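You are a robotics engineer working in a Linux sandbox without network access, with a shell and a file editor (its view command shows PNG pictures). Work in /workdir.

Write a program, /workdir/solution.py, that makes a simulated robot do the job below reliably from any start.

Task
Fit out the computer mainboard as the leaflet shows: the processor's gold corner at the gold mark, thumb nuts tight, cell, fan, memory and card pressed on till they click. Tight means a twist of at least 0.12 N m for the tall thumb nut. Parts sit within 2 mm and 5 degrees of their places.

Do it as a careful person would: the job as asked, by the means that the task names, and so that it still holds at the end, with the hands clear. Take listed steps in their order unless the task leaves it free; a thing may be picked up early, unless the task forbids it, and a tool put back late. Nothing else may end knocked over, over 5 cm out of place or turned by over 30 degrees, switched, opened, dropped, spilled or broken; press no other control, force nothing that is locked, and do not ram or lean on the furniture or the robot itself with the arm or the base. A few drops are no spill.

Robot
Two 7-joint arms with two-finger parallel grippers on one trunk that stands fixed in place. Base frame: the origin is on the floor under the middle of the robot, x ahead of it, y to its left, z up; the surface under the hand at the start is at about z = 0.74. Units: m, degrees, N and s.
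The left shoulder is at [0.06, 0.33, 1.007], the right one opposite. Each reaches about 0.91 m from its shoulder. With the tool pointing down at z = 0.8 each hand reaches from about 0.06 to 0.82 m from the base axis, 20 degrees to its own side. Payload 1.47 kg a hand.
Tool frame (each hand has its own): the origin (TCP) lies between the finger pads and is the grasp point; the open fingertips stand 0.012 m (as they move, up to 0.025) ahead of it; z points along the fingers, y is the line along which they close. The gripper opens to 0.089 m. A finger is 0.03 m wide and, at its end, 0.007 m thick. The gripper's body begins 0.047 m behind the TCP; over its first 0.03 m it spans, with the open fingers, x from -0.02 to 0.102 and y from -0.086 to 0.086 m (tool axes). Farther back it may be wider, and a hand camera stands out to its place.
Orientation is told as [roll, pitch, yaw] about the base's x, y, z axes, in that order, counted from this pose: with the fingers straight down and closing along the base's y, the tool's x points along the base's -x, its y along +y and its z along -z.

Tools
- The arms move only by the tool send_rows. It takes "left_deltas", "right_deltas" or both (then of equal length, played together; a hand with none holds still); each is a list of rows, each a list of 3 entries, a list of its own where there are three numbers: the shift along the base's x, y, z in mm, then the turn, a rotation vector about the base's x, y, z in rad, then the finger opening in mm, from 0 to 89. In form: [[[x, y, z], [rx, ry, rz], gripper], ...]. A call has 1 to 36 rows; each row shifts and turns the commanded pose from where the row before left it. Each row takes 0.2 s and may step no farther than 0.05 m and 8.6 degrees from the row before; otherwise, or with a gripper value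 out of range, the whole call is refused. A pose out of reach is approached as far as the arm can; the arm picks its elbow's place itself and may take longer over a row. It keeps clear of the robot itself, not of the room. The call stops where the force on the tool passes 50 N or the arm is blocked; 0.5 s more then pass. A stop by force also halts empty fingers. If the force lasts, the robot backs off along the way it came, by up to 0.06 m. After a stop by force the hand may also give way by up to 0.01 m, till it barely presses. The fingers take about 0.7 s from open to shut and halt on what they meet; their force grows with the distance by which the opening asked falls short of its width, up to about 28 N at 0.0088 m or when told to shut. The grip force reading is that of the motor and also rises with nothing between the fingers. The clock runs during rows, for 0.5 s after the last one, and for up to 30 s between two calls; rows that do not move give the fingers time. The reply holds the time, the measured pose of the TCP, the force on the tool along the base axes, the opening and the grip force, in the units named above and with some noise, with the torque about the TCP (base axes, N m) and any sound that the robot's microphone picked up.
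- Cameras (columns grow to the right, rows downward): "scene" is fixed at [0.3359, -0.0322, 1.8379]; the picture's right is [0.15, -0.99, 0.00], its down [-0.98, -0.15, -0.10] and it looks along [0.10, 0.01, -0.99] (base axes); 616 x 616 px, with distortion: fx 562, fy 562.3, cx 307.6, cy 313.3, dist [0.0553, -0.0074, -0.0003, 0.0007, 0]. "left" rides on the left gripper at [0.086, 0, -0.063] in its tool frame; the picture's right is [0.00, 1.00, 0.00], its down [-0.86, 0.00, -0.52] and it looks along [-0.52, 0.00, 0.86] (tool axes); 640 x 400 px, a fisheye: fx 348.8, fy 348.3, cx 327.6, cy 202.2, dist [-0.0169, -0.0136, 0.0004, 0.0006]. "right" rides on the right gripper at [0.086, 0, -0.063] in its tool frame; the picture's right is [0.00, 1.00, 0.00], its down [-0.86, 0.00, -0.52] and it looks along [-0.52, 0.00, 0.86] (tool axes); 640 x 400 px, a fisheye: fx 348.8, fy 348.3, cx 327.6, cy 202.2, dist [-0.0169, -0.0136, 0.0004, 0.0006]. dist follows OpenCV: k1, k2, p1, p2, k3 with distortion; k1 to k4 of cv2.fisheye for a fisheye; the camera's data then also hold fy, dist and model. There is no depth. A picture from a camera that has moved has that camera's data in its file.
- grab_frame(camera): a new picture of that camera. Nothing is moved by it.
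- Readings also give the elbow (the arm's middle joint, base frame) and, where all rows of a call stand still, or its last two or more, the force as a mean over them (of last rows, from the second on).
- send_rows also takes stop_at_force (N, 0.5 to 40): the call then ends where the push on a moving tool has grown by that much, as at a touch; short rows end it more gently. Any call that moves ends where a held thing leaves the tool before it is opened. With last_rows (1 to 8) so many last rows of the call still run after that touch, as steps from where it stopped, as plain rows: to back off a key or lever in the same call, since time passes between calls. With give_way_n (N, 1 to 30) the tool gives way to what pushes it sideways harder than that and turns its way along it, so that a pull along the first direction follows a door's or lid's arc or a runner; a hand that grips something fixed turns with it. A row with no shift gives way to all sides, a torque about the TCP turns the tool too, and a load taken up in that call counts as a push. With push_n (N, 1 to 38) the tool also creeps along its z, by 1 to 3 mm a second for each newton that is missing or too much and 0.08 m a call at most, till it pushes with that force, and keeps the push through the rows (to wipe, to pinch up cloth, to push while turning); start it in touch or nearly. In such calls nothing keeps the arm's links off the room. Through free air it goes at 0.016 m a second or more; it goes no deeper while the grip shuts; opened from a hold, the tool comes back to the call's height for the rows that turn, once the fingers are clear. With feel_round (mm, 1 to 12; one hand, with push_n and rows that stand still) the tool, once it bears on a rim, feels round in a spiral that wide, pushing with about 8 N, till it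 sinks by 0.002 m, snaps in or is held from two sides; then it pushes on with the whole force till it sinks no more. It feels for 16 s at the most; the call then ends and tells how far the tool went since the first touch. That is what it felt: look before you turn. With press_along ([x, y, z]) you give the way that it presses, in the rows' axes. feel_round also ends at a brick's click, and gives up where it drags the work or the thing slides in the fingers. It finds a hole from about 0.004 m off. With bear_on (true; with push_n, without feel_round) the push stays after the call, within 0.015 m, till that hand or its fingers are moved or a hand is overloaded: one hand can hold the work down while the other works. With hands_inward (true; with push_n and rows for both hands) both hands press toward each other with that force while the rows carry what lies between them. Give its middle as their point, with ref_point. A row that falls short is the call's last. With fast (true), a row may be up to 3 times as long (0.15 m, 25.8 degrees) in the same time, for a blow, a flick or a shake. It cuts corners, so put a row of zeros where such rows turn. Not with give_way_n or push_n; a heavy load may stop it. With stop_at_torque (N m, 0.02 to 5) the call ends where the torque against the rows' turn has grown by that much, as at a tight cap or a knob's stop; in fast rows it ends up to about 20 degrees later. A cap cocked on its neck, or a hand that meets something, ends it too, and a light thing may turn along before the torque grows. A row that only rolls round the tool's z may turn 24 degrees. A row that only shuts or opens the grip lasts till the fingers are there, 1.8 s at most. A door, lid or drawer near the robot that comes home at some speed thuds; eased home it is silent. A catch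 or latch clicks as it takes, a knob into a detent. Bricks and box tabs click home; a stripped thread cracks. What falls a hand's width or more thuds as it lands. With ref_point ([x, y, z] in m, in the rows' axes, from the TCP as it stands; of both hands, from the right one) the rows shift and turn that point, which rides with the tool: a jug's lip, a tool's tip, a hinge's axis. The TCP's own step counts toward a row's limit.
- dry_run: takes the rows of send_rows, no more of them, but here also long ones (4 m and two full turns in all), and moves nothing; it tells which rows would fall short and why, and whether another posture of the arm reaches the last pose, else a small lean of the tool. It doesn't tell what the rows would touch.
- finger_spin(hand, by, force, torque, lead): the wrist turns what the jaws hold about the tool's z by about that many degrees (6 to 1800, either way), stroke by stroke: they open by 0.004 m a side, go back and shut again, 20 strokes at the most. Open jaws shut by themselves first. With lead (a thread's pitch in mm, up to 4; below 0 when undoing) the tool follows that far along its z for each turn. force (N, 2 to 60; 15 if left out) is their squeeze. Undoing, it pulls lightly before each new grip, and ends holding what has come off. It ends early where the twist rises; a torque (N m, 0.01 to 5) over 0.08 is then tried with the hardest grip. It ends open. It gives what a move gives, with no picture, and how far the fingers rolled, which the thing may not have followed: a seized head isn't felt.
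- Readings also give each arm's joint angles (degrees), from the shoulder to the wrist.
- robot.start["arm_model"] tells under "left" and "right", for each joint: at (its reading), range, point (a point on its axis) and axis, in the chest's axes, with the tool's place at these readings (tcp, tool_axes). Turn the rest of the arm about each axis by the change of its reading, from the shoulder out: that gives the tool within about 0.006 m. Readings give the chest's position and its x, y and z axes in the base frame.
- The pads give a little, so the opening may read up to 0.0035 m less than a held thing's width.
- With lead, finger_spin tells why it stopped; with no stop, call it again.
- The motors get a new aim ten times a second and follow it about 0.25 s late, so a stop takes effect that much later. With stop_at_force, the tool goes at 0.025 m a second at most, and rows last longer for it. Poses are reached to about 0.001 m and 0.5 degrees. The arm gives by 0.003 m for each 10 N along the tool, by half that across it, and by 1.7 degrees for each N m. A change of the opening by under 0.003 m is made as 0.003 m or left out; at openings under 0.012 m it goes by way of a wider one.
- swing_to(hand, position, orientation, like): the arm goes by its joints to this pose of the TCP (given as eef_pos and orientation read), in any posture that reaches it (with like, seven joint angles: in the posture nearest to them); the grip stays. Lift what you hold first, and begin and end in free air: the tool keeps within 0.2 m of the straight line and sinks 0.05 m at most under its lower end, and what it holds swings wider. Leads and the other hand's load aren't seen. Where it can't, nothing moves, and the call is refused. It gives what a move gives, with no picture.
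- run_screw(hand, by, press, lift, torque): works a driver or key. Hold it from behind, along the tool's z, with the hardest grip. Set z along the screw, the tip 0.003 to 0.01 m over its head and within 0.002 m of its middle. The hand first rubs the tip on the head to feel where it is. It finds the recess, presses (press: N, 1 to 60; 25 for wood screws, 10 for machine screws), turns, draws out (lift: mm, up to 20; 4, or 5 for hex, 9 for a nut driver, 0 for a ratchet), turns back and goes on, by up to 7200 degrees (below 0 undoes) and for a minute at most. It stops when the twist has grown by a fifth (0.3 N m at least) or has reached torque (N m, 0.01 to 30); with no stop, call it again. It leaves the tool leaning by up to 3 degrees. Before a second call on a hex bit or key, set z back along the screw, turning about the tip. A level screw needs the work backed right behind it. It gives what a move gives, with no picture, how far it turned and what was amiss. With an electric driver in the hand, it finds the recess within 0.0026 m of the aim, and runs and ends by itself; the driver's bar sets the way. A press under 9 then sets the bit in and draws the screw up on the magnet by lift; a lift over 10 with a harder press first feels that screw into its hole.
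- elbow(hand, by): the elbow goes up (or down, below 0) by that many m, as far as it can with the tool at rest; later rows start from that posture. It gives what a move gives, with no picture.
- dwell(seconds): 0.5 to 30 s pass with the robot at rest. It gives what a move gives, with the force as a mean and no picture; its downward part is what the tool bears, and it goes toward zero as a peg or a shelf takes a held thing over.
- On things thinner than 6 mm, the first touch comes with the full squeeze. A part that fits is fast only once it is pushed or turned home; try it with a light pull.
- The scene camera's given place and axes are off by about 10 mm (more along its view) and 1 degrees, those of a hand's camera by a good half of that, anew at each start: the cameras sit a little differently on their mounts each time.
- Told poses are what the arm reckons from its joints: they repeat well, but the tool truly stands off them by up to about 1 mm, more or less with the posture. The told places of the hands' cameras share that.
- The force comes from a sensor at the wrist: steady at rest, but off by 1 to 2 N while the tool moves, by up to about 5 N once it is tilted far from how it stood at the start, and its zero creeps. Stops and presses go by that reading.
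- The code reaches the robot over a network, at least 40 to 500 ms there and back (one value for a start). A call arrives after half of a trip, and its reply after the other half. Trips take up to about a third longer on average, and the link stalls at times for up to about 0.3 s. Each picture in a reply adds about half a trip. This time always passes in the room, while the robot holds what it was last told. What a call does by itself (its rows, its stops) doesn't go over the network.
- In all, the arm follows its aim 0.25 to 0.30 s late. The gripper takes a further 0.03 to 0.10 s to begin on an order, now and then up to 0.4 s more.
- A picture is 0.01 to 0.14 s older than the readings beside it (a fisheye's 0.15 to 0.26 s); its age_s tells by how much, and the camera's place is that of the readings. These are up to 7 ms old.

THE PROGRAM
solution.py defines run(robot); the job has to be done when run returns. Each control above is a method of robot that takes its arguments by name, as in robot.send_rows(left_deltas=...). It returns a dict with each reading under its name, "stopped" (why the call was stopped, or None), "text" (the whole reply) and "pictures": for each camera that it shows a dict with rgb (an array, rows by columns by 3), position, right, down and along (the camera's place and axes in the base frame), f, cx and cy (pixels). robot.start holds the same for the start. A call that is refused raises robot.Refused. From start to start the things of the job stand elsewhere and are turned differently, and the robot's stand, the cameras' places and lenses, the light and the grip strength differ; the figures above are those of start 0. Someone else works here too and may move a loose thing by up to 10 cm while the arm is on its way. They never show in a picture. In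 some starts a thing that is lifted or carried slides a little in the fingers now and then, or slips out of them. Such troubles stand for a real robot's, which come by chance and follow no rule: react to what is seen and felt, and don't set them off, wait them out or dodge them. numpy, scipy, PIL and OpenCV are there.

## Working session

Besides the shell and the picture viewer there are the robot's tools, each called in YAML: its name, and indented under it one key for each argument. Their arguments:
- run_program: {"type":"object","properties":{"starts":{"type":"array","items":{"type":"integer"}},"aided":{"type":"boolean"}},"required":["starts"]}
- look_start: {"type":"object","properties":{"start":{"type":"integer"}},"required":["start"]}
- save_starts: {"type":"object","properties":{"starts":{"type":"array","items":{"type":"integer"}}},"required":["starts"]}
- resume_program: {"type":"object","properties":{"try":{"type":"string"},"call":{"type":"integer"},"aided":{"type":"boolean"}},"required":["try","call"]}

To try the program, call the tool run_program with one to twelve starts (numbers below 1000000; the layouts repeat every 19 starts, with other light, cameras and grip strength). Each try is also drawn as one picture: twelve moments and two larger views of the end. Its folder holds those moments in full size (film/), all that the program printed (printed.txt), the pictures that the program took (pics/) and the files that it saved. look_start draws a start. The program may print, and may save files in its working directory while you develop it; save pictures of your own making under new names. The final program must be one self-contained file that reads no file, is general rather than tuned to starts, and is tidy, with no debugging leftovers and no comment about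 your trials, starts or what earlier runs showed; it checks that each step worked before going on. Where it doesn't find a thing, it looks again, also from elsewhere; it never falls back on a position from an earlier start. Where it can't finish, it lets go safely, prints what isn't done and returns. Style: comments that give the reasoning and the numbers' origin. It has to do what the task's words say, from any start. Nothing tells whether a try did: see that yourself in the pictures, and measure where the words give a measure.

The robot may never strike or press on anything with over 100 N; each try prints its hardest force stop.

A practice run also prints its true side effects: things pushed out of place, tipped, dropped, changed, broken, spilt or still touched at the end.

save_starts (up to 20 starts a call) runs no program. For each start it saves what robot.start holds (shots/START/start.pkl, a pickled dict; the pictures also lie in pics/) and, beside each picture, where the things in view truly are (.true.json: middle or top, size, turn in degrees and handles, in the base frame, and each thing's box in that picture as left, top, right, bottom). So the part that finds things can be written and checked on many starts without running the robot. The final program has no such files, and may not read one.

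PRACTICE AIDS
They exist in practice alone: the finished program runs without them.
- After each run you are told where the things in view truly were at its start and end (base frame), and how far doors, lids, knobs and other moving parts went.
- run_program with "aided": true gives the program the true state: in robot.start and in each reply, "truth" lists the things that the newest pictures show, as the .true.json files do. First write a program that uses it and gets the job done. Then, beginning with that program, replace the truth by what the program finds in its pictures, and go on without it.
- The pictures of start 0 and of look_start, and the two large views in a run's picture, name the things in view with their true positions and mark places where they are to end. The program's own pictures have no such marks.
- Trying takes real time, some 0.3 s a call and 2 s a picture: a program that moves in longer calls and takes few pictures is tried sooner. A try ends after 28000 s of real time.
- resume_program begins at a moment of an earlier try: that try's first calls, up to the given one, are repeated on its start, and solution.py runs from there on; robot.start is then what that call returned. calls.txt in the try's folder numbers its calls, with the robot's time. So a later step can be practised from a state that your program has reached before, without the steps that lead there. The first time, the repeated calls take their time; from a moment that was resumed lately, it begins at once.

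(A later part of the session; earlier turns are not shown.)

run_program:
  starts: [3,1,14]
  aided: true

```text
start 3: the program ran to its end; ended at 296 s after 179 calls; force stops 0; side effects: none; picture: runs/023_start3/film.png
truly, at the start (base frame, m): computer mainboard middle [0.637, 0.009, 0.761], turned -92.0 degrees; processor middle [0.56, 0.205, 0.753], turned -90.0 degrees; finned heat sink middle [0.452, -0.088, 0.759], turned -1.0 degrees; nylon spacer middle [0.437, 0.091, 0.746], turned -61.0 degrees; nylon spacer middle [0.552, 0.389, 0.746], turned -154.0 degrees; nylon spacer middle [0.629, 0.452, 0.746], turned -28.0 degrees; nylon spacer middle [0.449, 0.347, 0.746], turned -154.0 degrees; coin cell middle [0.56, 0.29, 0.753], turned -90.0 degrees; tall thumb nut middle [0.735, 0.396, 0.747], turned -118.0 degrees; tall thumb nut middle [0.794, 0.264, 0.747], turned -84.0 degrees; tall thumb nut middle [0.76, 0.195, 0.747], turned 57.0 degrees; tall thumb nut middle [0.706, 0.156, 0.75], turned -155.0 degrees; square fan middle [0.403, -0.222, 0.747], turned 63.0 degrees; memory stick middle [0.642, -0.188, 0.761], turned -80.0 degrees; memory stick middle [0.649, -0.229, 0.761], turned -80.0 degrees; network card middle [0.632, -0.369, 0.751], turned -35.0 degrees
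truly, at the end (base frame, m): computer mainboard middle [0.637, 0.009, 0.761], turned -92.0 degrees; processor middle [0.56, 0.205, 0.753], turned -90.0 degrees; finned heat sink middle [0.452, -0.088, 0.759], turned -1.0 degrees; nylon spacer middle [0.437, 0.091, 0.746], turned -61.0 degrees; nylon spacer middle [0.552, 0.389, 0.746], turned -154.0 degrees; nylon spacer middle [0.629, 0.452, 0.746], turned -28.0 degrees; nylon spacer middle [0.449, 0.347, 0.746], turned -154.0 degrees; coin cell middle [0.56, 0.29, 0.753], turned -90.0 degrees; tall thumb nut middle [0.735, 0.396, 0.747], turned -118.0 degrees; tall thumb nut middle [0.794, 0.264, 0.747], turned -84.0 degrees; tall thumb nut middle [0.76, 0.195, 0.747], turned 57.0 degrees; tall thumb nut middle [0.706, 0.156, 0.75], turned -155.0 degrees; square fan middle [0.403, -0.222, 0.747], turned 63.0 degrees; memory stick middle [0.656, -0.065, 0.775], turned -92.0 degrees; memory stick middle [0.656, -0.046, 0.774], turned -92.0 degrees; network card middle [0.632, -0.369, 0.751], turned -35.0 degrees

start 1: the program ran to its end; ended at 389 s after 206 calls; force stops 0; side effects: none; picture: runs/023_start1/film.png
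truly, at the start (base frame, m): computer mainboard middle [0.618, -0.035, 0.761], turned -90.0 degrees; processor middle [0.56, 0.155, 0.753], turned -90.0 degrees; finned heat sink middle [0.431, -0.222, 0.759], turned 128.0 degrees; nylon spacer middle [0.453, 0.045, 0.746], turned -147.0 degrees; nylon spacer middle [0.478, 0.338, 0.746], turned -2.0 degrees; nylon spacer middle [0.773, 0.194, 0.746], turned -116.0 degrees; nylon spacer middle [0.468, 0.218, 0.746], turned -69.0 degrees; coin cell middle [0.56, 0.24, 0.753], turned -90.0 degrees; tall thumb nut middle [0.67, 0.281, 0.752], turned 67.0 degrees; tall thumb nut middle [0.706, 0.185, 0.752], turned -69.0 degrees; tall thumb nut middle [0.739, 0.154, 0.75], turned 8.0 degrees; tall thumb nut middle [0.755, 0.077, 0.748], turned -136.0 degrees; square fan middle [0.499, -0.342, 0.747], turned -21.0 degrees; memory stick middle [0.69, -0.194, 0.761], turned -89.0 degrees; memory stick middle [0.69, -0.236, 0.761], turned -89.0 degrees; network card middle [0.645, -0.441, 0.748], turned 170.0 degrees
truly, at the end (base frame, m): computer mainboard middle [0.618, -0.035, 0.761], turned -90.0 degrees; processor middle [0.65, -0.017, 0.762], turned -90.0 degrees; finned heat sink middle [0.431, -0.222, 0.759], turned 128.0 degrees; nylon spacer middle [0.453, 0.045, 0.746], turned -147.0 degrees; nylon spacer middle [0.478, 0.338, 0.746], turned -2.0 degrees; nylon spacer middle [0.773, 0.194, 0.746], turned -116.0 degrees; nylon spacer middle [0.468, 0.218, 0.746], turned -69.0 degrees; coin cell middle [0.576, 0.023, 0.759], turned -124.0 degrees; tall thumb nut middle [0.668, 0.282, 0.751], turned 131.0 degrees; tall thumb nut middle [0.705, 0.184, 0.751], turned -128.0 degrees; tall thumb nut middle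 [0.739, 0.15, 0.75], turned -53.0 degrees; tall thumb nut middle [0.755, 0.077, 0.748], turned -136.0 degrees; square fan middle [0.499, -0.342, 0.747], turned -21.0 degrees; memory stick middle [0.69, -0.194, 0.761], turned -89.0 degrees; memory stick middle [0.69, -0.236, 0.761], turned -89.0 degrees; network card middle [0.645, -0.441, 0.748], turned 170.0 degrees
the processor has slipped out of the fingers; trying again
the cell has slipped out of the fingers; trying again

start 14: the program ran to its end; ended at 385 s after 188 calls; force stops 0; side effects: none; picture: runs/023_start14/film.png
truly, at the start (base frame, m): computer mainboard middle [0.602, 0.108, 0.761], turned -92.0 degrees; processor middle [0.56, 0.305, 0.753], turned -90.0 degrees; finned heat sink middle [0.487, -0.095, 0.759], turned -142.0 degrees; nylon spacer middle [0.47, 0.36, 0.746], turned -104.0 degrees; nylon spacer middle [0.759, 0.239, 0.746], turned 147.0 degrees; nylon spacer middle [0.472, 0.41, 0.746], turned -44.0 degrees; nylon spacer middle [0.448, 0.241, 0.746], turned 55.0 degrees; coin cell middle [0.56, 0.39, 0.753], turned -90.0 degrees; tall thumb nut middle [0.659, 0.414, 0.752], turned 128.0 degrees; tall thumb nut middle [0.8, 0.405, 0.747], turned 46.0 degrees; tall thumb nut middle [0.678, 0.339, 0.752], turned -149.0 degrees; tall thumb nut middle [0.713, 0.257, 0.75], turned -61.0 degrees; square fan middle [0.426, -0.237, 0.747], turned 29.0 degrees; memory stick middle [0.653, -0.048, 0.761], turned -82.0 degrees; memory stick middle [0.658, -0.09, 0.761], turned -82.0 degrees; network card middle [0.712, -0.113, 0.751], turned -176.0 degrees
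truly, at the end (base frame, m): computer mainboard middle [0.602, 0.108, 0.761], turned -92.0 degrees; processor middle [0.56, 0.305, 0.753], turned -90.0 degrees; finned heat sink middle [0.487, -0.095, 0.759], turned -142.0 degrees; nylon spacer middle [0.671, 0.086, 0.762], turned -158.0 degrees; nylon spacer middle [0.641, 0.136, 0.765], turned -143.0 degrees; nylon spacer middle [0.598, 0.163, 0.762], turned -68.0 degrees; nylon spacer middle [0.585, 0.107, 0.762], turned 29.0 degrees; coin cell middle [0.56, 0.39, 0.753], turned -90.0 degrees; tall thumb nut middle [0.659, 0.414, 0.752], turned 128.0 degrees; tall thumb nut middle [0.8, 0.405, 0.747], turned 46.0 degrees; tall thumb nut middle [0.678, 0.339, 0.752], turned -149.0 degrees; tall thumb nut middle [0.713, 0.257, 0.75], turned -61.0 degrees; square fan middle [0.426, -0.237, 0.747], turned 29.0 degrees; memory stick middle [0.653, -0.048, 0.761], turned -82.0 degrees; memory stick middle [0.658, -0.09, 0.761], turned -82.0 degrees; network card middle [0.712, -0.113, 0.751], turned -176.0 degrees
the spacer has slipped out of the fingers; trying again
the spacer has slipped out of the fingers; trying again
```

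```bash
cd /workdir; for s in 3 1 14; do echo == $s; G='^@' W=190 ./lg 23_$s | awk '/PLAN/{f=1} f' | grep -v '@ board'; done
```

```text
== 3
@ PLAN memory stick [648.7 -229.8 762.1] right g0(F w7 c0.0) cost 0.0 to [54. 21.4 1.] 0s 07:22:54
@ pick_up
@ examine memory stick [648.4 -228.3 743.7] yaw -80.4 tilt 2.8 share 0.70 ev 109 rest 0 TRUE-mid [0.3 0.1 0.6] tilt 3 yaw -80.0 moved [-0. 0.7 -1.7]
@ hold True 6.6 of 6.8 [-0.3 0. -0.7]
@ insert
@ show_load
@ load2 [0.3 0. -1.7] [0.1 -0.8 0.1] 46/97 foot [47.9 -185.2 61.5] yaw 2.0 tilt 1.0 TRUE-mid [-0.7 0.4 -1.6] tilt 0 yaw -90.0
@ load1 [-0.1 -0. 0.1] [0.2 -0.4 0.] 81/96 foot [53.2 20.6 40.] yaw 0.1 tilt 0.5 TRUE-mid [-0.5 -0.3 -1.1] tilt 1 yaw -92.0
@ load1 [-0.1 -0. 0.1] [0.1 -0.2 -0.] 81/96 foot [54.4 20.6 21.6] yaw 0.1 tilt 0.4 TRUE-mid [-0.3 -0.3 -0.8] tilt 1 yaw -92.0
@ lowered True [53.9 21.1 10.2] yaw 0.1 tilt 0.1
@ press from [53.9 21.1 10.2] yaw 0.1 tilt 0.1
@ pressed True [53.9 22.4 1.7] yaw -0.1 tilt 1.3
@ release [53.9 22.4 1.7] yaw -0.1 tilt 1.3
@ DONE memory stick
@ PLAN memory stick [642. -187.8 762.1] right g40(F w7 c0.5) cost 5.6 to [73. 21.4 1.] 0s 07:23:42
@ pick_up
@ examine memory stick [641.9 -187. 744.3] yaw -80.4 tilt 3.5 share 0.72 ev 113 rest 0 TRUE-mid [-0.1 -0. -0.] tilt 3 yaw -81.0 moved [0.1 -0.1 -1.1]
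@ hold True 6.6 of 6.8 [0. 0. -0.1]
@ insert
@ show_load
@ load2 [-0.1 -0. -1.3] [0.1 -0.6 0.] 42/98 foot [46.4 -185.6 57.7] yaw 2.1 tilt 0.5 TRUE-mid [-0.6 0. -1.9] tilt 1 yaw -90.0
@ load1 [0.1 0. 0.2] [0.2 -0.6 0.] 81/98 foot [72.9 21.3 39.7] yaw 0.1 tilt 0.6 TRUE-mid [-0.6 0.4 -0.7] tilt 1 yaw -92.0
@ load1 [-0.1 0.1 0.1] [0.1 -0.1 -0.] 83/98 foot [73. 21.3 21.6] yaw 0.1 tilt 0.1 TRUE-mid [-0.3 -0.5 -0.7] tilt 2 yaw -92.0
@ lowered False [72.6 21.5 9.7] yaw 0.1 tilt 0.2
@ press from [72.6 21.5 9.7] yaw 0.1 tilt 0.2
@ pressed True [73.1 22.1 2.4] yaw 0.0 tilt 1.0
@ release [73.1 22.1 2.4] yaw 0.0 tilt 1.0
@ DONE memory stick
@ END left: {'processor': 1,'cell': 1,'spacer': 4,'heat sink': 1,'thumb nut': 4,'fan': 1,'card': 1} calls 179 247 s wall,48 s cpu 187 MB
== 1
@ PLAN processor [560.1 155.1 753.4] left g0(F w30 c0.0) cost 0.3 to [-18. 32. 3.1] 0s 07:23:00
@ pick_up
@ examine processor [559.8 155.3 751.2] yaw -89.9 tilt 0.1 share 0.85 ev 189 rest 0 TRUE-mid [0.2 -0.3 -0.4] tilt 0 yaw -90.0 moved [-0.3 0.2 0.]
@ hold True 30.0 of 30.2 [-0.7 0. -0.8]
@ insert
@ DROP processor at [-99.8 6.8 57.9]
@ setback the processor has slipped out of the fingers
@ PRINT the processor has slipped out of the fingers; trying again
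@ seek processor [637.1 26.5 816.6]
@ note True processor [637.5 58. 776.8] yaw -98.3 tilt 24.0 share 0.77 ev 244 rest 2B TRUE-mid [0.6 -0. 0.2] tilt 24 yaw -99.0
@ find_on_board processor True 6s
@ PLAN processor [638.4 58. 778.8] left g14(F w30 c2.7) cost 10.4 to [-18. 32. 3.1] 0s 07:23:33
@ pick_up
@ examine processor [637.6 58.1 776.7] yaw -98.9 tilt 23.3 share 0.72 ev 144 rest 2B TRUE-mid [0.5 -0.1 0.3] tilt 24 yaw -99.0 moved [0.1 0. -0.]
@ hold True 30.0 of 30.2 [-1.3 0. -0.5]
@ insert
@ load1 [0.1 0.1 -0.1] [0. -0.8 -0.1] 62/91 foot [-18.4 32.1 33.] yaw 0.2 tilt 0.9 TRUE-mid [0.2 0.6 0.] tilt 0 yaw -89.0
@ load1 [0. 0.1 0.] [0. -0.2 -0.1] 57/91 foot [-17.7 31.6 15.3] yaw -0.2 tilt 0.1 TRUE-mid [0.6 0.2 -0.3] tilt 1 yaw -90.0
@ lowered True [-18.2 32.3 3.2] yaw -0.1 tilt 0.2
@ release [-18.2 32.3 3.2] yaw -0.1 tilt 0.2
@ IN PLACE processor True [0.2 0.1 -0. 0.1 0. 0.1] 144/184 TRUE-mid [0.3 0. 0.1] tilt 0 yaw -90.0
@ DONE processor
@ PLAN cell [560. 240.3 752.5] left g0(F w20 c0.0) cost 1.3 to [-58. -42. 2.2] 0s 07:24:07
@ pick_up
@ examine cell [559.9 240.1 751.1] yaw -0.0 tilt 0.0 share 1.00 ev 32 rest 0 TRUE-mid [0.1 -0.1 0.3] tilt 0 yaw -90.0 moved [-0.1 -0.2 0.2]
@ hold True 20.1 of 20.0 [0.7 0. -0.9]
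@ insert
@ setback the cell has slipped out of the fingers
@ PRINT the cell has slipped out of the fingers; trying again
@ seek cell [580. 147.6 811.3]
@ note True cell [576.5 170. 744.8] yaw -0.0 tilt 0.1 share 0.56 ev 11 rest 1 TRUE-mid [0.5 1. 3.6] tilt 28 yaw -52.0
@ PLAN cell [576.5 170. 746.4] left g4(F w20 c1.3) cost 5.9 to [-58. -42. 2.2] 0s 07:24:25
@ pick_up
@ examine cell [576.5 170. 746.7] yaw -0.5 tilt 11.5 share 0.71 ev 18 rest 1 TRUE-mid [0.2 0.9 1.7] tilt 28 yaw -52.0 moved [0.3 0.1 1.9]
@ hold True 20.1 of 20.0 [0.4 0. 0.2]
@ insert
@ load1 [0.3 -0. 0.1] [0. 0. 0.] 7/16 foot [-57.9 -41.7 32.4] yaw 60.3 tilt 0.1 TRUE-mid [-0. 0.1 1.3] tilt 16 yaw -125.0
@ load1 [0. 0. 0.] [0. -0. -0.] 7/16 foot [-57.8 -41.6 13.7] yaw 59.8 tilt 0.0 TRUE-mid [-0.2 0.1 2.3] tilt 16 yaw -126.0
@ lowered False [-57.4 -41.6 2.4] yaw 59.8 tilt 0.0
@ release [-57.4 -41.6 2.4] yaw 59.8 tilt 0.0
@ press_cell
@ press from 
@ pressed True 
@ DONE cell
@ END left: {'spacer': 4,'heat sink': 1,'thumb nut': 4,'fan': 1,'memory stick': 2,'card': 1} calls 206 284 s wall,53 s cpu 185 MB
== 14
@ PLAN spacer [448. 241.4 745.9] left g0(F w12 c0.0) cost 0.3 to [19.5 -5.5 4.] 0s 07:23:06
@ pick_up
@ examine spacer [448.1 241.3 740.3] yaw 0.7 tilt 0.0 share 0.91 ev 65 rest 0 TRUE-mid [-0.1 -0.3 -0.3] tilt 0 yaw 55.0 moved [0. -0.1 0.4]
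@ hold True 11.8 of 12.0 [-0.6 0. -0.3]
@ insert
@ DROP spacer at [-6.9 -23.6 53.2]
@ setback the spacer has slipped out of the fingers
@ PRINT the spacer has slipped out of the fingers; trying again
@ seek spacer [600.2 83.1 815.3]
@ note True spacer [584.9 107.5 756.2] yaw 0.1 tilt 0.4 share 0.92 ev 99 rest 3B TRUE-mid [0.1 -0.5 -0.2] tilt 0 yaw 29.0
@ find_on_board spacer True 8s
@ PLAN spacer [469.8 360.2 746.] left g0(F w12 c0.0) cost 0.5 to [19.5 69.5 4.] 1s 07:23:40
@ pick_up
@ examine spacer [469.8 360.3 740.] yaw 0.2 tilt 0.0 share 0.91 ev 65 rest 0 TRUE-mid [0.2 -0.3 0.] tilt 0 yaw -104.0 moved [-0.1 0.1 0.]
@ hold True 11.8 of 12.0 [0.1 0. -0.7]
@ insert
@ load1 [0.1 0.1 -0.] [0. 0.1 0.] 31/32 foot [19. 69.3 53.3] yaw -0.1 tilt 0.2 TRUE-mid [-0.1 -0.3 0.3] tilt 0 yaw -152.0
@ load1 [0. 0.1 -0.1] [0. -0.1 0.] 31/32 foot [20. 69.5 35.8] yaw -0.1 tilt 0.3 TRUE-mid [-0. 0.2 -0.4] tilt 0 yaw -152.0
@ lowered False [19.8 69.3 2.] yaw -0.2 tilt 0.2
@ release [19.8 69.3 2.] yaw -0.2 tilt 0.2
@ IN PLACE spacer True [-0. -0.7 -0.1 0. -0. -0.] 37/56 TRUE-mid [-0.1 -0.5 -0.5] tilt 0 yaw -158.0
@ DONE spacer
@ PLAN spacer [758.6 239.5 746.2] left g0(F w12 c0.0) cost 2.5 to [-55.5 -5.5 4.] 1s 07:24:13
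@ pick_up
@ examine spacer [758.7 239.4 740.2] yaw 1.9 tilt 0.0 share 0.86 ev 60 rest 0 TRUE-mid [0.3 -0.4 -0.2] tilt 0 yaw 147.0 moved [0.1 -0.1 0.1]
@ hold True 12.2 of 12.0 [0.3 0. 0.3]
@ insert
@ DROP spacer at [-67.5 45. 52.7]
@ setback the spacer has slipped out of the fingers
@ PRINT the spacer has slipped out of the fingers; trying again
@ seek spacer [610.7 166.2 815.1]
@ note True spacer [638.3 140. 764.3] yaw -77.1 tilt 74.0 share 0.73 ev 54 rest 4B TRUE-mid [-0.5 0.8 -0.9] tilt 90 yaw -143.0
@ find_on_board spacer True 7s
@ PLAN spacer [471.9 410.5 745.9] left g0(F w12 c0.0) cost 2.5 to [-55.5 -5.5 4.] 0s 07:24:42
@ pick_up
@ examine spacer [471.9 410.5 740.] yaw -0.9 tilt 0.0 share 0.92 ev 67 rest 0 TRUE-mid [0.1 -0.5 0.] tilt 0 yaw -44.0 moved [-0.1 -0. 0.]
@ hold True 11.8 of 12.0 [-0.3 0. -1.4]
@ insert
@ load1 [-0. 0. -0.1] [0. 0.1 -0.] 28/32 foot [-55.7 -6. 53.7] yaw 0.0 tilt 0.1 TRUE-mid [-0.3 0.1 0.1] tilt 0 yaw -75.0
@ load1 [0.1 0. -0.] [0. 0. -0.] 30/32 foot [-54.9 -6.3 35.4] yaw 0.1 tilt 0.1 TRUE-mid [0.1 -0.3 0.2] tilt 0 yaw -75.0
@ lowered False [-55. -5.7 2.3] yaw 0.1 tilt 0.1
@ release [-55. -5.7 2.3] yaw 0.1 tilt 0.1
@ IN PLACE spacer True [-0.4 -0.6 -0.1 0.1 -0.1 -0.] 40/56 TRUE-mid [-0.8 -0.9 -0.4] tilt 0 yaw -68.0
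@ DONE spacer
@ END left: {'processor': 1,'cell': 1,'spacer': 2,'heat sink': 1,'thumb nut': 4,'fan': 1,'memory stick': 2,'card': 1} calls 188 297 s wall,64 s cpu 196 MB
```

```bash
cd /workdir; echo '{"p":{"*":0.6,"spacer":0.4,"thumb nut":0.4},"board":0.65,"skip":true,"tighten":1}' > inject.json
```

```text
(no output)
```

run_program:
  starts: [104,109,110,111,112,113,100,101,105,97,108,96]
  aided: true

```text
start 104: the program ran to its end; ended at 3092 s after 1580 calls; force stops 0; side effects: none; picture: runs/024_start104/film.png
truly, at the start (base frame, m): computer mainboard middle [0.656, 0.104, 0.761], turned 84.0 degrees; processor middle [0.521, 0.297, 0.753], turned -84.0 degrees; finned heat sink middle [0.452, 0.184, 0.759], turned 0.0 degrees; nylon spacer middle [0.597, 0.493, 0.746], turned 95.0 degrees; nylon spacer middle [0.731, 0.37, 0.746], turned 139.0 degrees; nylon spacer middle [0.603, 0.368, 0.75], turned -83.0 degrees; nylon spacer middle [0.51, 0.413, 0.75], turned -130.0 degrees; coin cell middle [0.513, 0.381, 0.753], turned -84.0 degrees; tall thumb nut middle [0.666, 0.544, 0.747], turned 51.0 degrees; tall thumb nut middle [0.781, 0.376, 0.747], turned -67.0 degrees; tall thumb nut middle [0.653, 0.341, 0.766], turned 96.0 degrees; tall thumb nut middle [0.732, 0.333, 0.748], turned 179.0 degrees; square fan middle [0.551, -0.306, 0.747], turned -66.0 degrees; memory stick middle [0.688, -0.066, 0.761], turned -96.0 degrees; memory stick middle [0.684, -0.107, 0.761], turned -96.0 degrees; network card middle [0.753, -0.222, 0.751], turned 81.0 degrees
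truly, at the end (base frame, m): computer mainboard middle [0.656, 0.103, 0.761], turned 84.0 degrees; processor middle [0.622, 0.089, 0.762], turned 83.0 degrees; finned heat sink middle [0.622, 0.089, 0.783], turned 84.0 degrees; nylon spacer middle [0.664, 0.122, 0.762], turned 17.0 degrees; nylon spacer middle [0.393, 0.03, 0.746], turned 135.0 degrees; nylon spacer middle [0.589, 0.13, 0.762], turned 139.0 degrees; coin cell middle [0.691, 0.041, 0.759], turned -148.0 degrees; tall thumb nut middle [0.719, 0.149, 0.763], turned -74.0 degrees; tall thumb nut middle [0.581, 0.056, 0.798], turned -111.0 degrees; tall thumb nut middle [0.589, 0.13, 0.793], turned 36.0 degrees; tall thumb nut middle [0.655, 0.048, 0.798], turned -62.0 degrees; square fan middle [0.627, -0.141, 0.751], turned -36.0 degrees; memory stick middle [0.64, 0.159, 0.774], turned 84.0 degrees; memory stick middle [0.642, 0.178, 0.775], turned 83.0 degrees; network card middle [0.663, -0.104, 0.778], turned -102.0 degrees; peg rest middle [0.583, 0.358, 0.748], turned -84.0 degrees
the spacer has slipped out of the fingers; trying again
the spacer is not where it was; trying again
the spacer lies otherwise than it seemed; trying again
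the spacer lies otherwise than it seemed; trying again
the spacer lies otherwise than it seemed; trying again
the spacer lies otherwise than it seemed; trying again
the spacer lies otherwise than it seemed; trying again
the spacer lies otherwise than it seemed; trying again
the spacer lies otherwise than it seemed; trying again
the spacer lies otherwise than it seemed; trying again
the spacer lies otherwise than it seemed; trying again
the spacer lies otherwise than it seemed; trying again
the spacer lies otherwise than it seemed; trying again
the spacer lies otherwise than it seemed; trying again
the spacer lies otherwise than it seemed; trying again
the spacer lies otherwise than it seemed; trying again
the thumb nut has slipped out of the fingers; trying again
the thumb nut has slipped out of the fingers; trying again
the thumb nut lies otherwise than it seemed; trying again
the thumb nut lies otherwise than it seemed; trying again
the thumb nut lies otherwise than it seemed; trying again
the thumb nut lies otherwise than it seemed; trying again
the fingers did not get hold of the thumb nut; trying again
the thumb nut lies otherwise than it seemed; trying again
the thumb nut lies otherwise than it seemed; trying again
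the thumb nut is not where it was; trying again
the thumb nut lies otherwise than it seemed; trying again
the thumb nut lies otherwise than it seemed; trying again
the thumb nut lies otherwise than it seemed; trying again
the thumb nut lies otherwise than it seemed; trying again
the thumb nut lies otherwise than it seemed; trying again
the thumb nut lies otherwise than it seemed; trying again
the thumb nut lies otherwise than it seemed; trying again
the fan has slipped out of the fingers; trying again
the memory stick has slipped out of the fingers; trying again
the memory stick lies otherwise than it seemed; trying again
the memory stick lies otherwise than it seemed; trying again
the memory stick lies otherwise than it seemed; trying again
the fingers did not get hold of the memory stick; trying again
the memory stick lies otherwise than it seemed; trying again
the memory stick has slipped out of the fingers; trying again
the memory stick has slid too far in the fingers; trying again
the card has slipped out of the fingers; trying again

start 109: the program ran to its end; ended at 3762 s after 1842 calls; force stops 0; side effects: none; picture: runs/024_start109/film.png
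truly, at the start (base frame, m): computer mainboard middle [0.602, 0.108, 0.761], turned -92.0 degrees; processor middle [0.56, 0.305, 0.753], turned -90.0 degrees; finned heat sink middle [0.487, -0.095, 0.759], turned -142.0 degrees; nylon spacer middle [0.47, 0.36, 0.746], turned -104.0 degrees; nylon spacer middle [0.759, 0.239, 0.746], turned 147.0 degrees; nylon spacer middle [0.472, 0.41, 0.746], turned -44.0 degrees; nylon spacer middle [0.448, 0.241, 0.746], turned 55.0 degrees; coin cell middle [0.56, 0.39, 0.753], turned -90.0 degrees; tall thumb nut middle [0.659, 0.414, 0.752], turned 128.0 degrees; tall thumb nut middle [0.8, 0.405, 0.747], turned 46.0 degrees; tall thumb nut middle [0.678, 0.339, 0.752], turned -149.0 degrees; tall thumb nut middle [0.713, 0.257, 0.75], turned -61.0 degrees; square fan middle [0.426, -0.237, 0.747], turned 29.0 degrees; memory stick middle [0.653, -0.048, 0.761], turned -82.0 degrees; memory stick middle [0.658, -0.09, 0.761], turned -82.0 degrees; network card middle [0.712, -0.113, 0.751], turned -176.0 degrees
truly, at the end (base frame, m): computer mainboard middle [0.602, 0.108, 0.761], turned -92.0 degrees; processor middle [0.596, 0.241, 0.742], turned 92.0 degrees; finned heat sink middle [0.635, 0.125, 0.783], turned -92.0 degrees; nylon spacer middle [0.596, 0.088, 0.762], turned 128.0 degrees; nylon spacer middle [0.598, 0.164, 0.762], turned -88.0 degrees; nylon spacer middle [0.674, 0.161, 0.762], turned 21.0 degrees; coin cell middle [0.562, 0.167, 0.759], turned -55.0 degrees; tall thumb nut middle [0.596, 0.089, 0.793], turned -176.0 degrees; tall thumb nut middle [0.671, 0.086, 0.798], turned 58.0 degrees; tall thumb nut middle [0.598, 0.164, 0.798], turned 72.0 degrees; tall thumb nut middle [0.673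, 0.161, 0.798], turned -54.0 degrees; square fan middle [0.605, -0.024, 0.768], turned 8.0 degrees; memory stick middle [0.622, 0.053, 0.774], turned -92.0 degrees; memory stick middle [0.617, 0.038, 0.778], turned -91.0 degrees; network card middle [0.531, 0.14, 0.789], turned -92.0 degrees; peg rest middle [0.628, 0.36, 0.748], turned -90.0 degrees
ocessor has slipped out of the fingers; trying again
the fingers did not get hold of the processor; trying again
the processor lies otherwise than it seemed; trying again
the processor lies otherwise than it seemed; trying again
the fingers did not get hold of the processor; trying again
the left arm was stopped in row 3 (left hand): the held thing left the tool; the commanded pose is now the measured one; trying again
the fingers did not get hold of the processor; trying again
the fingers did not get hold of the processor; trying again
the fingers did not get hold of the processor; trying again
the processor lies otherwise than it seemed; trying again
the fingers did not get hold of the processor; trying again
the processor lies otherwise than it seemed; trying again
the processor lies otherwise than it seemed; trying again
the fingers did not get hold of the processor; trying again
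the left arm was stopped in row 1 (left hand): the held thing left the tool; the commanded pose is now the measured one; trying again
the fingers did not get hold of the processor; trying again
the cell has slipped out of the fingers; trying again
the cell lies otherwise than it seemed; trying again
the left arm was stopped in row 2 (left hand): the held thing left the tool; the commanded pose is now the measured one; trying again
the cell has slipped out of the fingers; trying again
the spacer has slipped out of the fingers; trying again
the thumb nut has slipped out of the fingers; trying again
the thumb nut lies otherwise than it seemed; trying again
the thumb nut has slipped out of the fingers; trying again
the thumb nut lies otherwise than it seemed; trying again
the fan has slipped out of the fingers; trying again
the fingers did not get hold of the fan; trying again
the fan lies otherwise than it seemed; trying again
the fan is not where it was; trying again
the fan is not where it was; trying again
the fan is not where it was; trying again
the fan is not where it was; trying again
the fan is not where it was; trying again
the fan lies otherwise than it seemed; trying again
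the fan is not where it was; trying again
the fan is not where it was; trying again
the fan is not where it was; trying again
the memory stick is not where it was; trying again
the fan is not where it was; trying again
the memory stick lies otherwise than it seemed; trying again
the memory stick has slipped out of the fingers; trying again
the memory stick lies otherwise than it seemed; trying again

start 110: the program ran to its end; ended at 2333 s after 1479 calls; force stops 0; side effects: none; picture: runs/024_start110/film.png
truly, at the start (base frame, m): computer mainboard middle [0.638, -0.034, 0.761], turned -96.0 degrees; processor middle [0.541, 0.151, 0.753], turned -91.0 degrees; finned heat sink middle [0.397, -0.239, 0.759], turned -125.0 degrees; nylon spacer middle [0.714, 0.362, 0.746], turned 44.0 degrees; nylon spacer middle [0.484, 0.001, 0.746], turned -148.0 degrees; nylon spacer middle [0.47, 0.065, 0.746], turned 32.0 degrees; nylon spacer middle [0.645, 0.39, 0.746], turned -98.0 degrees; coin cell middle [0.543, 0.236, 0.753], turned -91.0 degrees; tall thumb nut middle [0.65, 0.258, 0.751], turned -71.0 degrees; tall thumb nut middle [0.859, 0.211, 0.747], turned 69.0 degrees; tall thumb nut middle [0.718, 0.175, 0.749], turned 24.0 degrees; tall thumb nut middle [0.761, 0.172, 0.748], turned -89.0 degrees; square fan middle [0.455, -0.12, 0.747], turned 100.0 degrees; memory stick middle [0.689, -0.257, 0.761], turned -96.0 degrees; memory stick middle [0.685, -0.299, 0.761], turned -96.0 degrees; network card middle [0.67, -0.434, 0.751], turned 175.0 degrees
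truly, at the end (base frame, m): computer mainboard middle [0.638, -0.034, 0.761], turned -96.0 degrees; finned heat sink middle [0.672, -0.02, 0.783], turned -96.0 degrees; nylon spacer middle [0.718, 0.025, 0.762], turned -24.0 degrees; nylon spacer middle [0.639, 0.022, 0.762], turned -34.0 degrees; nylon spacer middle [0.63, -0.053, 0.762], turned 105.0 degrees; coin cell middle [0.603, 0.028, 0.759], turned -114.0 degrees; tall thumb nut middle [0.713, 0.013, 0.798], turned 24.0 degrees; tall thumb nut middle [0.705, -0.061, 0.793], turned 70.0 degrees; tall thumb nut middle [0.63, -0.053, 0.798], turned 116.0 degrees; tall thumb nut middle [0.639, 0.022, 0.798], turned -47.0 degrees; square fan middle [0.672, -0.02, 0.806], turned 84.0 degrees; memory stick middle [0.652, -0.108, 0.774], turned -96.0 degrees; memory stick middle [0.654, -0.089, 0.774], turned -96.0 degrees; network card middle [0.57, 0.003, 0.789], turned -96.0 degrees; peg rest middle [0.61, 0.204, 0.748], turned -92.0 degrees; card rest middle [0.681, -0.331, 0.746], turned -96.0 degrees
the cell has slipped out of the fingers; trying again
the cell lies otherwise than it seemed; trying again
the cell lies otherwise than it seemed; trying again
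the cell is not where it was; trying again
the cell is not where it was; trying again
the cell lies otherwise than it seemed; trying again
the cell lies otherwise than it seemed; trying again
the cell lies otherwise than it seemed; trying again
the cell lies otherwise than it seemed; trying again
the cell lies otherwise than it seemed; trying again
the cell is not where it was; trying again
the spacer has slipped out of the fingers; trying again
the spacer has slipped out of the fingers; trying again
the spacer has slipped out of the fingers; trying again
the heat sink has slipped out of the fingers; trying again
the heat sink has slipped out of the fingers; trying again
the thumb nut has slipped out of the fingers; trying again
the thumb nut lies otherwise than it seemed; trying again
the thumb nut lies otherwise than it seemed; trying again
the memory stick has slipped out of the fingers; trying again
the memory stick does not go in; trying again
the memory stick lies otherwise than it seemed; trying again
the memory stick lies otherwise than it seemed; trying again

start 111: the program ran to its end; ended at 10704 s after 6302 calls; force stops 0; side effects: none; picture: runs/024_start111/film.png
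truly, at the start (base frame, m): computer mainboard middle [0.605, 0.005, 0.761], turned -87.0 degrees; processor middle [0.457, 0.239, 0.753], turned -98.0 degrees; finned heat sink middle [0.453, -0.182, 0.759], turned -165.0 degrees; nylon spacer middle [0.758, 0.063, 0.746], turned -136.0 degrees; nylon spacer middle [0.592, 0.224, 0.75], turned -92.0 degrees; nylon spacer middle [0.759, -0.057, 0.746], turned -165.0 degrees; nylon spacer middle [0.563, 0.248, 0.75], turned -171.0 degrees; coin cell middle [0.469, 0.323, 0.753], turned -98.0 degrees; tall thumb nut middle [0.727, 0.304, 0.747], turned 142.0 degrees; tall thumb nut middle [0.639, 0.328, 0.75], turned -23.0 degrees; tall thumb nut middle [0.754, 0.172, 0.748], turned -57.0 degrees; tall thumb nut middle [0.666, 0.178, 0.748], turned 160.0 degrees; square fan middle [0.449, -0.295, 0.747], turned 54.0 degrees; memory stick middle [0.66, -0.191, 0.761], turned -85.0 degrees; memory stick middle [0.663, -0.233, 0.761], turned -85.0 degrees; network card middle [0.716, -0.299, 0.752], turned 57.0 degrees
truly, at the end (base frame, m): computer mainboard middle [0.605, 0.005, 0.761], turned -87.0 degrees; processor middle [0.61, 0.044, 0.763], turned 138.0 degrees; finned heat sink middle [0.401, -0.1, 0.759], turned -179.0 degrees; nylon spacer middle [0.597, 0.06, 0.771], turned 27.0 degrees; nylon spacer middle [0.673, 0.006, 0.762], turned -153.0 degrees; nylon spacer middle [0.399, 0.0, 0.746], turned 135.0 degrees; nylon spacer middle [0.601, -0.014, 0.766], turned -152.0 degrees; coin cell middle [0.56, 0.061, 0.759], turned 144.0 degrees; tall thumb nut middle [0.601, -0.015, 0.798], turned -178.0 degrees; tall thumb nut middle [0.672, 0.064, 0.798], turned -116.0 degrees; tall thumb nut middle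 [0.574, 0.076, 0.763], turned 77.0 degrees; tall thumb nut middle [0.676, -0.011, 0.793], turned -96.0 degrees; square fan middle [0.397, 0.101, 0.747], turned 1.0 degrees; memory stick middle [0.401, 0.101, 0.758], turned -74.0 degrees; memory stick middle [0.592, -0.036, 0.767], turned -102.0 degrees; network card middle [0.357, -0.093, 0.769], turned 10.0 degrees
n is not where it was; trying again
the memory stick is not where it was; trying again
the fan is not where it was; trying again
the fan is not where it was; trying again
the fan is not where it was; trying again
the fan lies otherwise than it seemed; trying again
the fan is not where it was; trying again
the fan is not where it was; trying again
the fan is not where it was; trying again
the fan is not where it was; trying again
the fan is not where it was; trying again
the fan is not where it was; trying again
the memory stick has slipped out of the fingers; trying again
the memory stick does not go in; trying again
the memory stick lies otherwise than it seemed; trying again
the fingers did not get hold of the memory stick; trying again
the memory stick lies otherwise than it seemed; trying again
the memory stick lies otherwise than it seemed; trying again
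the memory stick lies otherwise than it seemed; trying again
the memory stick lies otherwise than it seemed; trying again
the right hand did not get hold of the memory stick; trying again
the memory stick lies otherwise than it seemed; trying again
the memory stick lies otherwise than it seemed; trying again
the memory stick lies otherwise than it seemed; trying again
the memory stick lies otherwise than it seemed; trying again
the memory stick lies otherwise than it seemed; trying again
the memory stick lies otherwise than it seemed; trying again
the memory stick lies otherwise than it seemed; trying again
the memory stick lies otherwise than it seemed; trying again
the memory stick lies otherwise than it seemed; trying again
the memory stick lies otherwise than it seemed; trying again
the memory stick lies otherwise than it seemed; trying again
the memory stick lies otherwise than it seemed; trying again
the memory stick lies otherwise than it seemed; trying again
the memory stick lies otherwise than it seemed; trying again
the memory stick lies otherwise than it seemed; trying again
the memory stick lies otherwise than it seemed; trying again
the memory stick lies otherwise than it seemed; trying again
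the memory stick lies otherwise than it seemed; trying again
the memory stick lies otherwise than it seemed; trying again
the memory stick lies otherwise than it seemed; trying again
the memory stick lies otherwise than it seemed; trying again
the memory stick lies otherwise than it seemed; trying again
the memory stick lies otherwise than it seemed; trying again
the card does not go in; trying again

start 112: the program ran to its end; ended at 2902 s after 1441 calls; force stops 0; side effects: none; picture: runs/024_start112/film.png
truly, at the start (base frame, m): computer mainboard middle [0.622, 0.052, 0.761], turned -88.0 degrees; processor middle [0.56, 0.255, 0.753], turned -90.0 degrees; finned heat sink middle [0.423, -0.084, 0.759], turned -73.0 degrees; nylon spacer middle [0.477, 0.407, 0.746], turned 143.0 degrees; nylon spacer middle [0.39, 0.283, 0.746], turned 34.0 degrees; nylon spacer middle [0.418, 0.171, 0.746], turned 153.0 degrees; nylon spacer middle [0.684, 0.312, 0.75], turned 94.0 degrees; coin cell middle [0.56, 0.34, 0.753], turned -90.0 degrees; tall thumb nut middle [0.829, 0.39, 0.747], turned 61.0 degrees; tall thumb nut middle [0.74, 0.34, 0.75], turned 35.0 degrees; tall thumb nut middle [0.729, 0.288, 0.75], turned 24.0 degrees; tall thumb nut middle [0.667, 0.207, 0.75], turned -124.0 degrees; square fan middle [0.442, -0.318, 0.747], turned -110.0 degrees; memory stick middle [0.674, -0.102, 0.761], turned -91.0 degrees; memory stick middle [0.673, -0.144, 0.761], turned -91.0 degrees; network card middle [0.628, -0.232, 0.751], turned 95.0 degrees
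truly, at the end (base frame, m): computer mainboard middle [0.622, 0.052, 0.761], turned -89.0 degrees; finned heat sink middle [0.654, 0.07, 0.783], turned -88.0 degrees; nylon spacer middle [0.615, 0.106, 0.762], turned -89.0 degrees; nylon spacer middle [0.69, 0.108, 0.762], turned -150.0 degrees; nylon spacer middle [0.617, 0.032, 0.762], turned 27.0 degrees; coin cell middle [0.579, 0.108, 0.759], turned -116.0 degrees; tall thumb nut middle [0.692, 0.034, 0.798], turned 135.0 degrees; tall thumb nut middle [0.516, 0.073, 0.756], turned -129.0 degrees; tall thumb nut middle [0.391, -0.027, 0.748], turned 89.0 degrees; tall thumb nut middle [0.617, 0.032, 0.793], turned 167.0 degrees; square fan middle [0.654, 0.07, 0.806], turned -178.0 degrees; memory stick middle [0.674, -0.103, 0.761], turned -91.0 degrees; memory stick middle [0.436, -0.001, 0.743], turned 48.0 degrees; network card middle [0.55, 0.079, 0.789], turned -89.0 degrees; peg rest middle [0.628, 0.31, 0.748], turned -90.0 degrees; card rest middle [0.673, -0.177, 0.746], turned -91.0 degrees
med; trying again
the thumb nut is not where it was; trying again
the thumb nut lies otherwise than it seemed; trying again
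the thumb nut is not where it was; trying again
the fingers did not get hold of the thumb nut; trying again
the thumb nut lies otherwise than it seemed; trying again
the thumb nut is not where it was; trying again
the fingers did not get hold of the thumb nut; trying again
the thumb nut is not where it was; trying again
the thumb nut lies otherwise than it seemed; trying again
the thumb nut lies otherwise than it seemed; trying again
the thumb nut lies otherwise than it seemed; trying again
the memory stick is not where it was; trying again
the thumb nut lies otherwise than it seemed; trying again
the thumb nut lies otherwise than it seemed; trying again
the thumb nut lies otherwise than it seemed; trying again
the thumb nut lies otherwise than it seemed; trying again
the thumb nut lies otherwise than it seemed; trying again
the fingers did not get hold of the thumb nut; trying again
the thumb nut is not where it was; trying again
the thumb nut is not where it was; trying again
the fingers did not get hold of the thumb nut; trying again
the thumb nut lies otherwise than it seemed; trying again
the thumb nut lies otherwise than it seemed; trying again
the thumb nut lies otherwise than it seemed; trying again
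the thumb nut lies otherwise than it seemed; trying again
the fingers did not get hold of the thumb nut; trying again
the memory stick is not where it was; trying again
the memory stick lies otherwise than it seemed; trying again
the memory stick lies otherwise than it seemed; trying again
the memory stick lies otherwise than it seemed; trying again
the memory stick lies otherwise than it seemed; trying again
the memory stick lies otherwise than it seemed; trying again
the fingers did not get hold of the memory stick; trying again
the memory stick lies otherwise than it seemed; trying again
the memory stick lies otherwise than it seemed; trying again
the memory stick lies otherwise than it seemed; trying again
the memory stick lies otherwise than it seemed; trying again
the fingers did not get hold of the memory stick; trying again
the memory stick lies otherwise than it seemed; trying again
the memory stick lies otherwise than it seemed; trying again
the memory stick lies otherwise than it seemed; trying again
the memory stick lies otherwise than it seemed; trying again
the memory stick lies otherwise than it seemed; trying again

start 113: the program ran to its end; ended at 4847 s after 2651 calls; force stops 0; side effects: none; picture: runs/024_start113/film.png
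truly, at the start (base frame, m): computer mainboard middle [0.643, 0.056, 0.761], turned -94.0 degrees; processor middle [0.56, 0.255, 0.753], turned -90.0 degrees; finned heat sink middle [0.461, -0.171, 0.759], turned -163.0 degrees; nylon spacer middle [0.483, 0.421, 0.746], turned -123.0 degrees; nylon spacer middle [0.456, 0.249, 0.746], turned -30.0 degrees; nylon spacer middle [0.45, 0.145, 0.746], turned 86.0 degrees; nylon spacer middle [0.753, 0.245, 0.746], turned -159.0 degrees; coin cell middle [0.56, 0.34, 0.753], turned -90.0 degrees; tall thumb nut middle [0.784, 0.361, 0.748], turned 136.0 degrees; tall thumb nut middle [0.733, 0.31, 0.749], turned -164.0 degrees; tall thumb nut middle [0.696, 0.286, 0.766], turned 90.0 degrees; tall thumb nut middle [0.649, 0.259, 0.752], turned -76.0 degrees; square fan middle [0.418, -0.287, 0.747], turned 102.0 degrees; memory stick middle [0.683, -0.105, 0.761], turned -90.0 degrees; memory stick middle [0.683, -0.147, 0.761], turned -90.0 degrees; network card middle [0.814, -0.298, 0.748], turned -151.0 degrees
truly, at the end (base frame, m): computer mainboard middle [0.643, 0.056, 0.761], turned -93.0 degrees; processor middle [0.628, 0.189, 0.742], turned 97.0 degrees; finned heat sink middle [0.676, 0.072, 0.783], turned -93.0 degrees; nylon spacer middle [0.641, 0.112, 0.762], turned -70.0 degrees; nylon spacer middle [0.635, 0.037, 0.762], turned 57.0 degrees; coin cell middle [0.604, 0.116, 0.759], turned -123.0 degrees; tall thumb nut middle [0.715, 0.107, 0.798], turned -170.0 degrees; tall thumb nut middle [0.64, 0.111, 0.798], turned 149.0 degrees; tall thumb nut middle [0.636, 0.037, 0.793], turned 113.0 degrees; square fan middle [0.676, 0.072, 0.806], turned 87.0 degrees; memory stick middle [0.437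, 0.004, 0.743], turned 177.0 degrees; memory stick middle [0.643, -0.003, 0.768], turned 176.0 degrees; network card middle [0.573, 0.09, 0.789], turned -93.0 degrees; peg rest middle [0.628, 0.31, 0.748], turned -90.0 degrees; card rest middle [0.683, -0.18, 0.746], turned -90.0 degrees
g again
the thumb nut lies otherwise than it seemed; trying again
the thumb nut lies otherwise than it seemed; trying again
the thumb nut lies otherwise than it seemed; trying again
the fingers did not get hold of the thumb nut; trying again
the thumb nut is not where it was; trying again
the thumb nut is not where it was; trying again
the fan has slipped out of the fingers; trying again
the memory stick has slipped out of the fingers; trying again
the memory stick does not go in; trying again
the memory stick lies otherwise than it seemed; trying again
the memory stick lies otherwise than it seemed; trying again
the memory stick does not go in; trying again
the memory stick does not go in; trying again
the memory stick lies otherwise than it seemed; trying again
the memory stick lies otherwise than it seemed; trying again
the fingers did not get hold of the memory stick; trying again
the memory stick lies otherwise than it seemed; trying again
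the memory stick lies otherwise than it seemed; trying again
the left arm was stopped in row 3 (left hand): the held thing left the tool; the commanded pose is now the measured one; trying again
the memory stick is not where it was; trying again
the fingers did not get hold of the memory stick; trying again
the memory stick lies otherwise than it seemed; trying again
the memory stick lies otherwise than it seemed; trying again
the memory stick does not go in; trying again
the memory stick does not go in; trying again
the memory stick lies otherwise than it seemed; trying again
the fingers did not get hold of the memory stick; trying again
the memory stick lies otherwise than it seemed; trying again
the memory stick lies otherwise than it seemed; trying again
the memory stick lies otherwise than it seemed; trying again
the memory stick lies otherwise than it seemed; trying again
the memory stick lies otherwise than it seemed; trying again
the memory stick lies otherwise than it seemed; trying again
the memory stick lies otherwise than it seemed; trying again
the memory stick lies otherwise than it seemed; trying again
the memory stick lies otherwise than it seemed; trying again
the memory stick lies otherwise than it seemed; trying again
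the memory stick lies otherwise than it seemed; trying again
the memory stick lies otherwise than it seemed; trying again
the card has slipped out of the fingers; trying again
the fingers did not get hold of the card; trying again
the card lies otherwise than it seemed; trying again

start 100: the program ran to its end; ended at 2766 s after 1354 calls; force stops 0; side effects: none; picture: runs/024_start100/film.png
truly, at the start (base frame, m): computer mainboard middle [0.583, 0.095, 0.761], turned 86.0 degrees; processor middle [0.56, 0.305, 0.753], turned -90.0 degrees; finned heat sink middle [0.38, -0.037, 0.759], turned -39.0 degrees; nylon spacer middle [0.497, 0.242, 0.746], turned 135.0 degrees; nylon spacer middle [0.592, 0.455, 0.75], turned -160.0 degrees; nylon spacer middle [0.494, 0.392, 0.746], turned -54.0 degrees; nylon spacer middle [0.396, 0.262, 0.746], turned 52.0 degrees; coin cell middle [0.56, 0.39, 0.753], turned -90.0 degrees; tall thumb nut middle [0.821, 0.373, 0.747], turned 72.0 degrees; tall thumb nut middle [0.743, 0.324, 0.749], turned 149.0 degrees; tall thumb nut middle [0.663, 0.306, 0.752], turned 54.0 degrees; tall thumb nut middle [0.753, 0.202, 0.748], turned -47.0 degrees; square fan middle [0.494, -0.227, 0.747], turned -58.0 degrees; memory stick middle [0.656, -0.062, 0.761], turned -89.0 degrees; memory stick middle [0.657, -0.104, 0.761], turned -89.0 degrees; network card middle [0.738, -0.22, 0.751], turned 16.0 degrees
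truly, at the end (base frame, m): computer mainboard middle [0.583, 0.096, 0.761], turned 86.0 degrees; processor middle [0.55, 0.08, 0.762], turned 86.0 degrees; finned heat sink middle [0.549, 0.08, 0.783], turned 86.0 degrees; nylon spacer middle [0.585, 0.04, 0.762], turned -25.0 degrees; nylon spacer middle [0.51, 0.045, 0.762], turned 162.0 degrees; nylon spacer middle [0.59, 0.115, 0.762], turned 98.0 degrees; coin cell middle [0.644, 0.207, 0.746], turned -146.0 degrees; tall thumb nut middle [0.59, 0.115, 0.798], turned 52.0 degrees; tall thumb nut middle [0.515, 0.12, 0.793], turned -106.0 degrees; tall thumb nut middle [0.51, 0.045, 0.798], turned -91.0 degrees; tall thumb nut middle [0.674, 0.076, 0.763], turned -63.0 degrees; square fan middle [0.549, 0.08, 0.806], turned -94.0 degrees; memory stick middle [0.504, -0.026, 0.743], turned -139.0 degrees; memory stick middle [0.565, 0.151, 0.774], turned 86.0 degrees; network card middle [0.615, 0.01, 0.758], turned 77.0 degrees; peg rest middle [0.628, 0.36, 0.748], turned -90.0 degrees
the cell has slipped out of the fingers; trying again
the thumb nut has slipped out of the fingers; trying again
the thumb nut lies otherwise than it seemed; trying again
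the thumb nut is not where it was; trying again
the fingers did not get hold of the thumb nut; trying again
the thumb nut lies otherwise than it seemed; trying again
the thumb nut lies otherwise than it seemed; trying again
the thumb nut lies otherwise than it seemed; trying again
the thumb nut lies otherwise than it seemed; trying again
the thumb nut lies otherwise than it seemed; trying again
the thumb nut lies otherwise than it seemed; trying again
the thumb nut lies otherwise than it seemed; trying again
the thumb nut lies otherwise than it seemed; trying again
the thumb nut lies otherwise than it seemed; trying again
the thumb nut lies otherwise than it seemed; trying again
the thumb nut lies otherwise than it seemed; trying again
the thumb nut lies otherwise than it seemed; trying again
the thumb nut lies otherwise than it seemed; trying again
the fan has slipped out of the fingers; trying again
the memory stick has slipped out of the fingers; trying again
the card has slipped out of the fingers; trying again
the fingers did not get hold of the card; trying again
the fingers did not get hold of the card; trying again
the fingers did not get hold of the card; trying again
the fingers did not get hold of the card; trying again
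the fingers did not get hold of the card; trying again
the fingers did not get hold of the card; trying again
the fingers did not get hold of the card; trying again
the fingers did not get hold of the card; trying again
the fingers did not get hold of the card; trying again
the fingers did not get hold of the card; trying again
the fingers did not get hold of the card; trying again
the fingers did not get hold of the card; trying again
the fingers did not get hold of the card; trying again
the fingers did not get hold of the card; trying again
the fingers did not get hold of the card; trying again

start 101: the program ran to its end; ended at 3035 s after 1543 calls; force stops 0; side effects: none; picture: runs/024_start101/film.png
truly, at the start (base frame, m): computer mainboard middle [0.602, 0.101, 0.761], turned -91.0 degrees; processor middle [0.56, 0.305, 0.753], turned -90.0 degrees; finned heat sink middle [0.447, -0.115, 0.759], turned 37.0 degrees; nylon spacer middle [0.737, 0.145, 0.746], turned 132.0 degrees; nylon spacer middle [0.467, 0.198, 0.746], turned 7.0 degrees; nylon spacer middle [0.762, 0.405, 0.746], turned -24.0 degrees; nylon spacer middle [0.749, 0.079, 0.746], turned -25.0 degrees; coin cell middle [0.56, 0.39, 0.753], turned -90.0 degrees; tall thumb nut middle [0.707, 0.525, 0.747], turned 3.0 degrees; tall thumb nut middle [0.705, 0.446, 0.752], turned -89.0 degrees; tall thumb nut middle [0.658, 0.323, 0.752], turned -73.0 degrees; tall thumb nut middle [0.718, 0.306, 0.751], turned 2.0 degrees; square fan middle [0.572, -0.317, 0.747], turned -42.0 degrees; memory stick middle [0.648, -0.079, 0.761], turned -91.0 degrees; memory stick middle [0.647, -0.121, 0.761], turned -91.0 degrees; network card middle [0.664, -0.214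, 0.752], turned -91.0 degrees
truly, at the end (base frame, m): computer mainboard middle [0.602, 0.101, 0.761], turned -91.0 degrees; finned heat sink middle [0.634, 0.118, 0.783], turned 90.0 degrees; nylon spacer middle [0.596, 0.081, 0.762], turned -68.0 degrees; nylon spacer middle [0.596, 0.156, 0.762], turned 29.0 degrees; coin cell middle [0.56, 0.159, 0.759], turned -64.0 degrees; tall thumb nut middle [0.578, 0.128, 0.764], turned -143.0 degrees; tall thumb nut middle [0.671, 0.08, 0.798], turned 149.0 degrees; tall thumb nut middle [0.597, 0.156, 0.798], turned 119.0 degrees; tall thumb nut middle [0.596, 0.081, 0.793], turned -99.0 degrees; square fan middle [0.634, 0.118, 0.806], turned 0.0 degrees; memory stick middle [0.623, 0.046, 0.774], turned -91.0 degrees; memory stick middle [0.623, 0.027, 0.774], turned -91.0 degrees; network card middle [0.531, 0.131, 0.789], turned -91.0 degrees; peg rest middle [0.628, 0.36, 0.748], turned -90.0 degrees; card rest middle [0.646, -0.157, 0.746], turned -91.0 degrees
t seemed; trying again
the heat sink has slipped out of the fingers; trying again
the thumb nut has slipped out of the fingers; trying again
the thumb nut has slipped out of the fingers; trying again
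the memory stick is not where it was; trying again
the thumb nut lies otherwise than it seemed; trying again
the thumb nut lies otherwise than it seemed; trying again
the thumb nut is not where it was; trying again
the thumb nut is not where it was; trying again
the thumb nut lies otherwise than it seemed; trying again
the thumb nut lies otherwise than it seemed; trying again
the thumb nut lies otherwise than it seemed; trying again
the thumb nut lies otherwise than it seemed; trying again
the thumb nut lies otherwise than it seemed; trying again
the fingers did not get hold of the thumb nut; trying again
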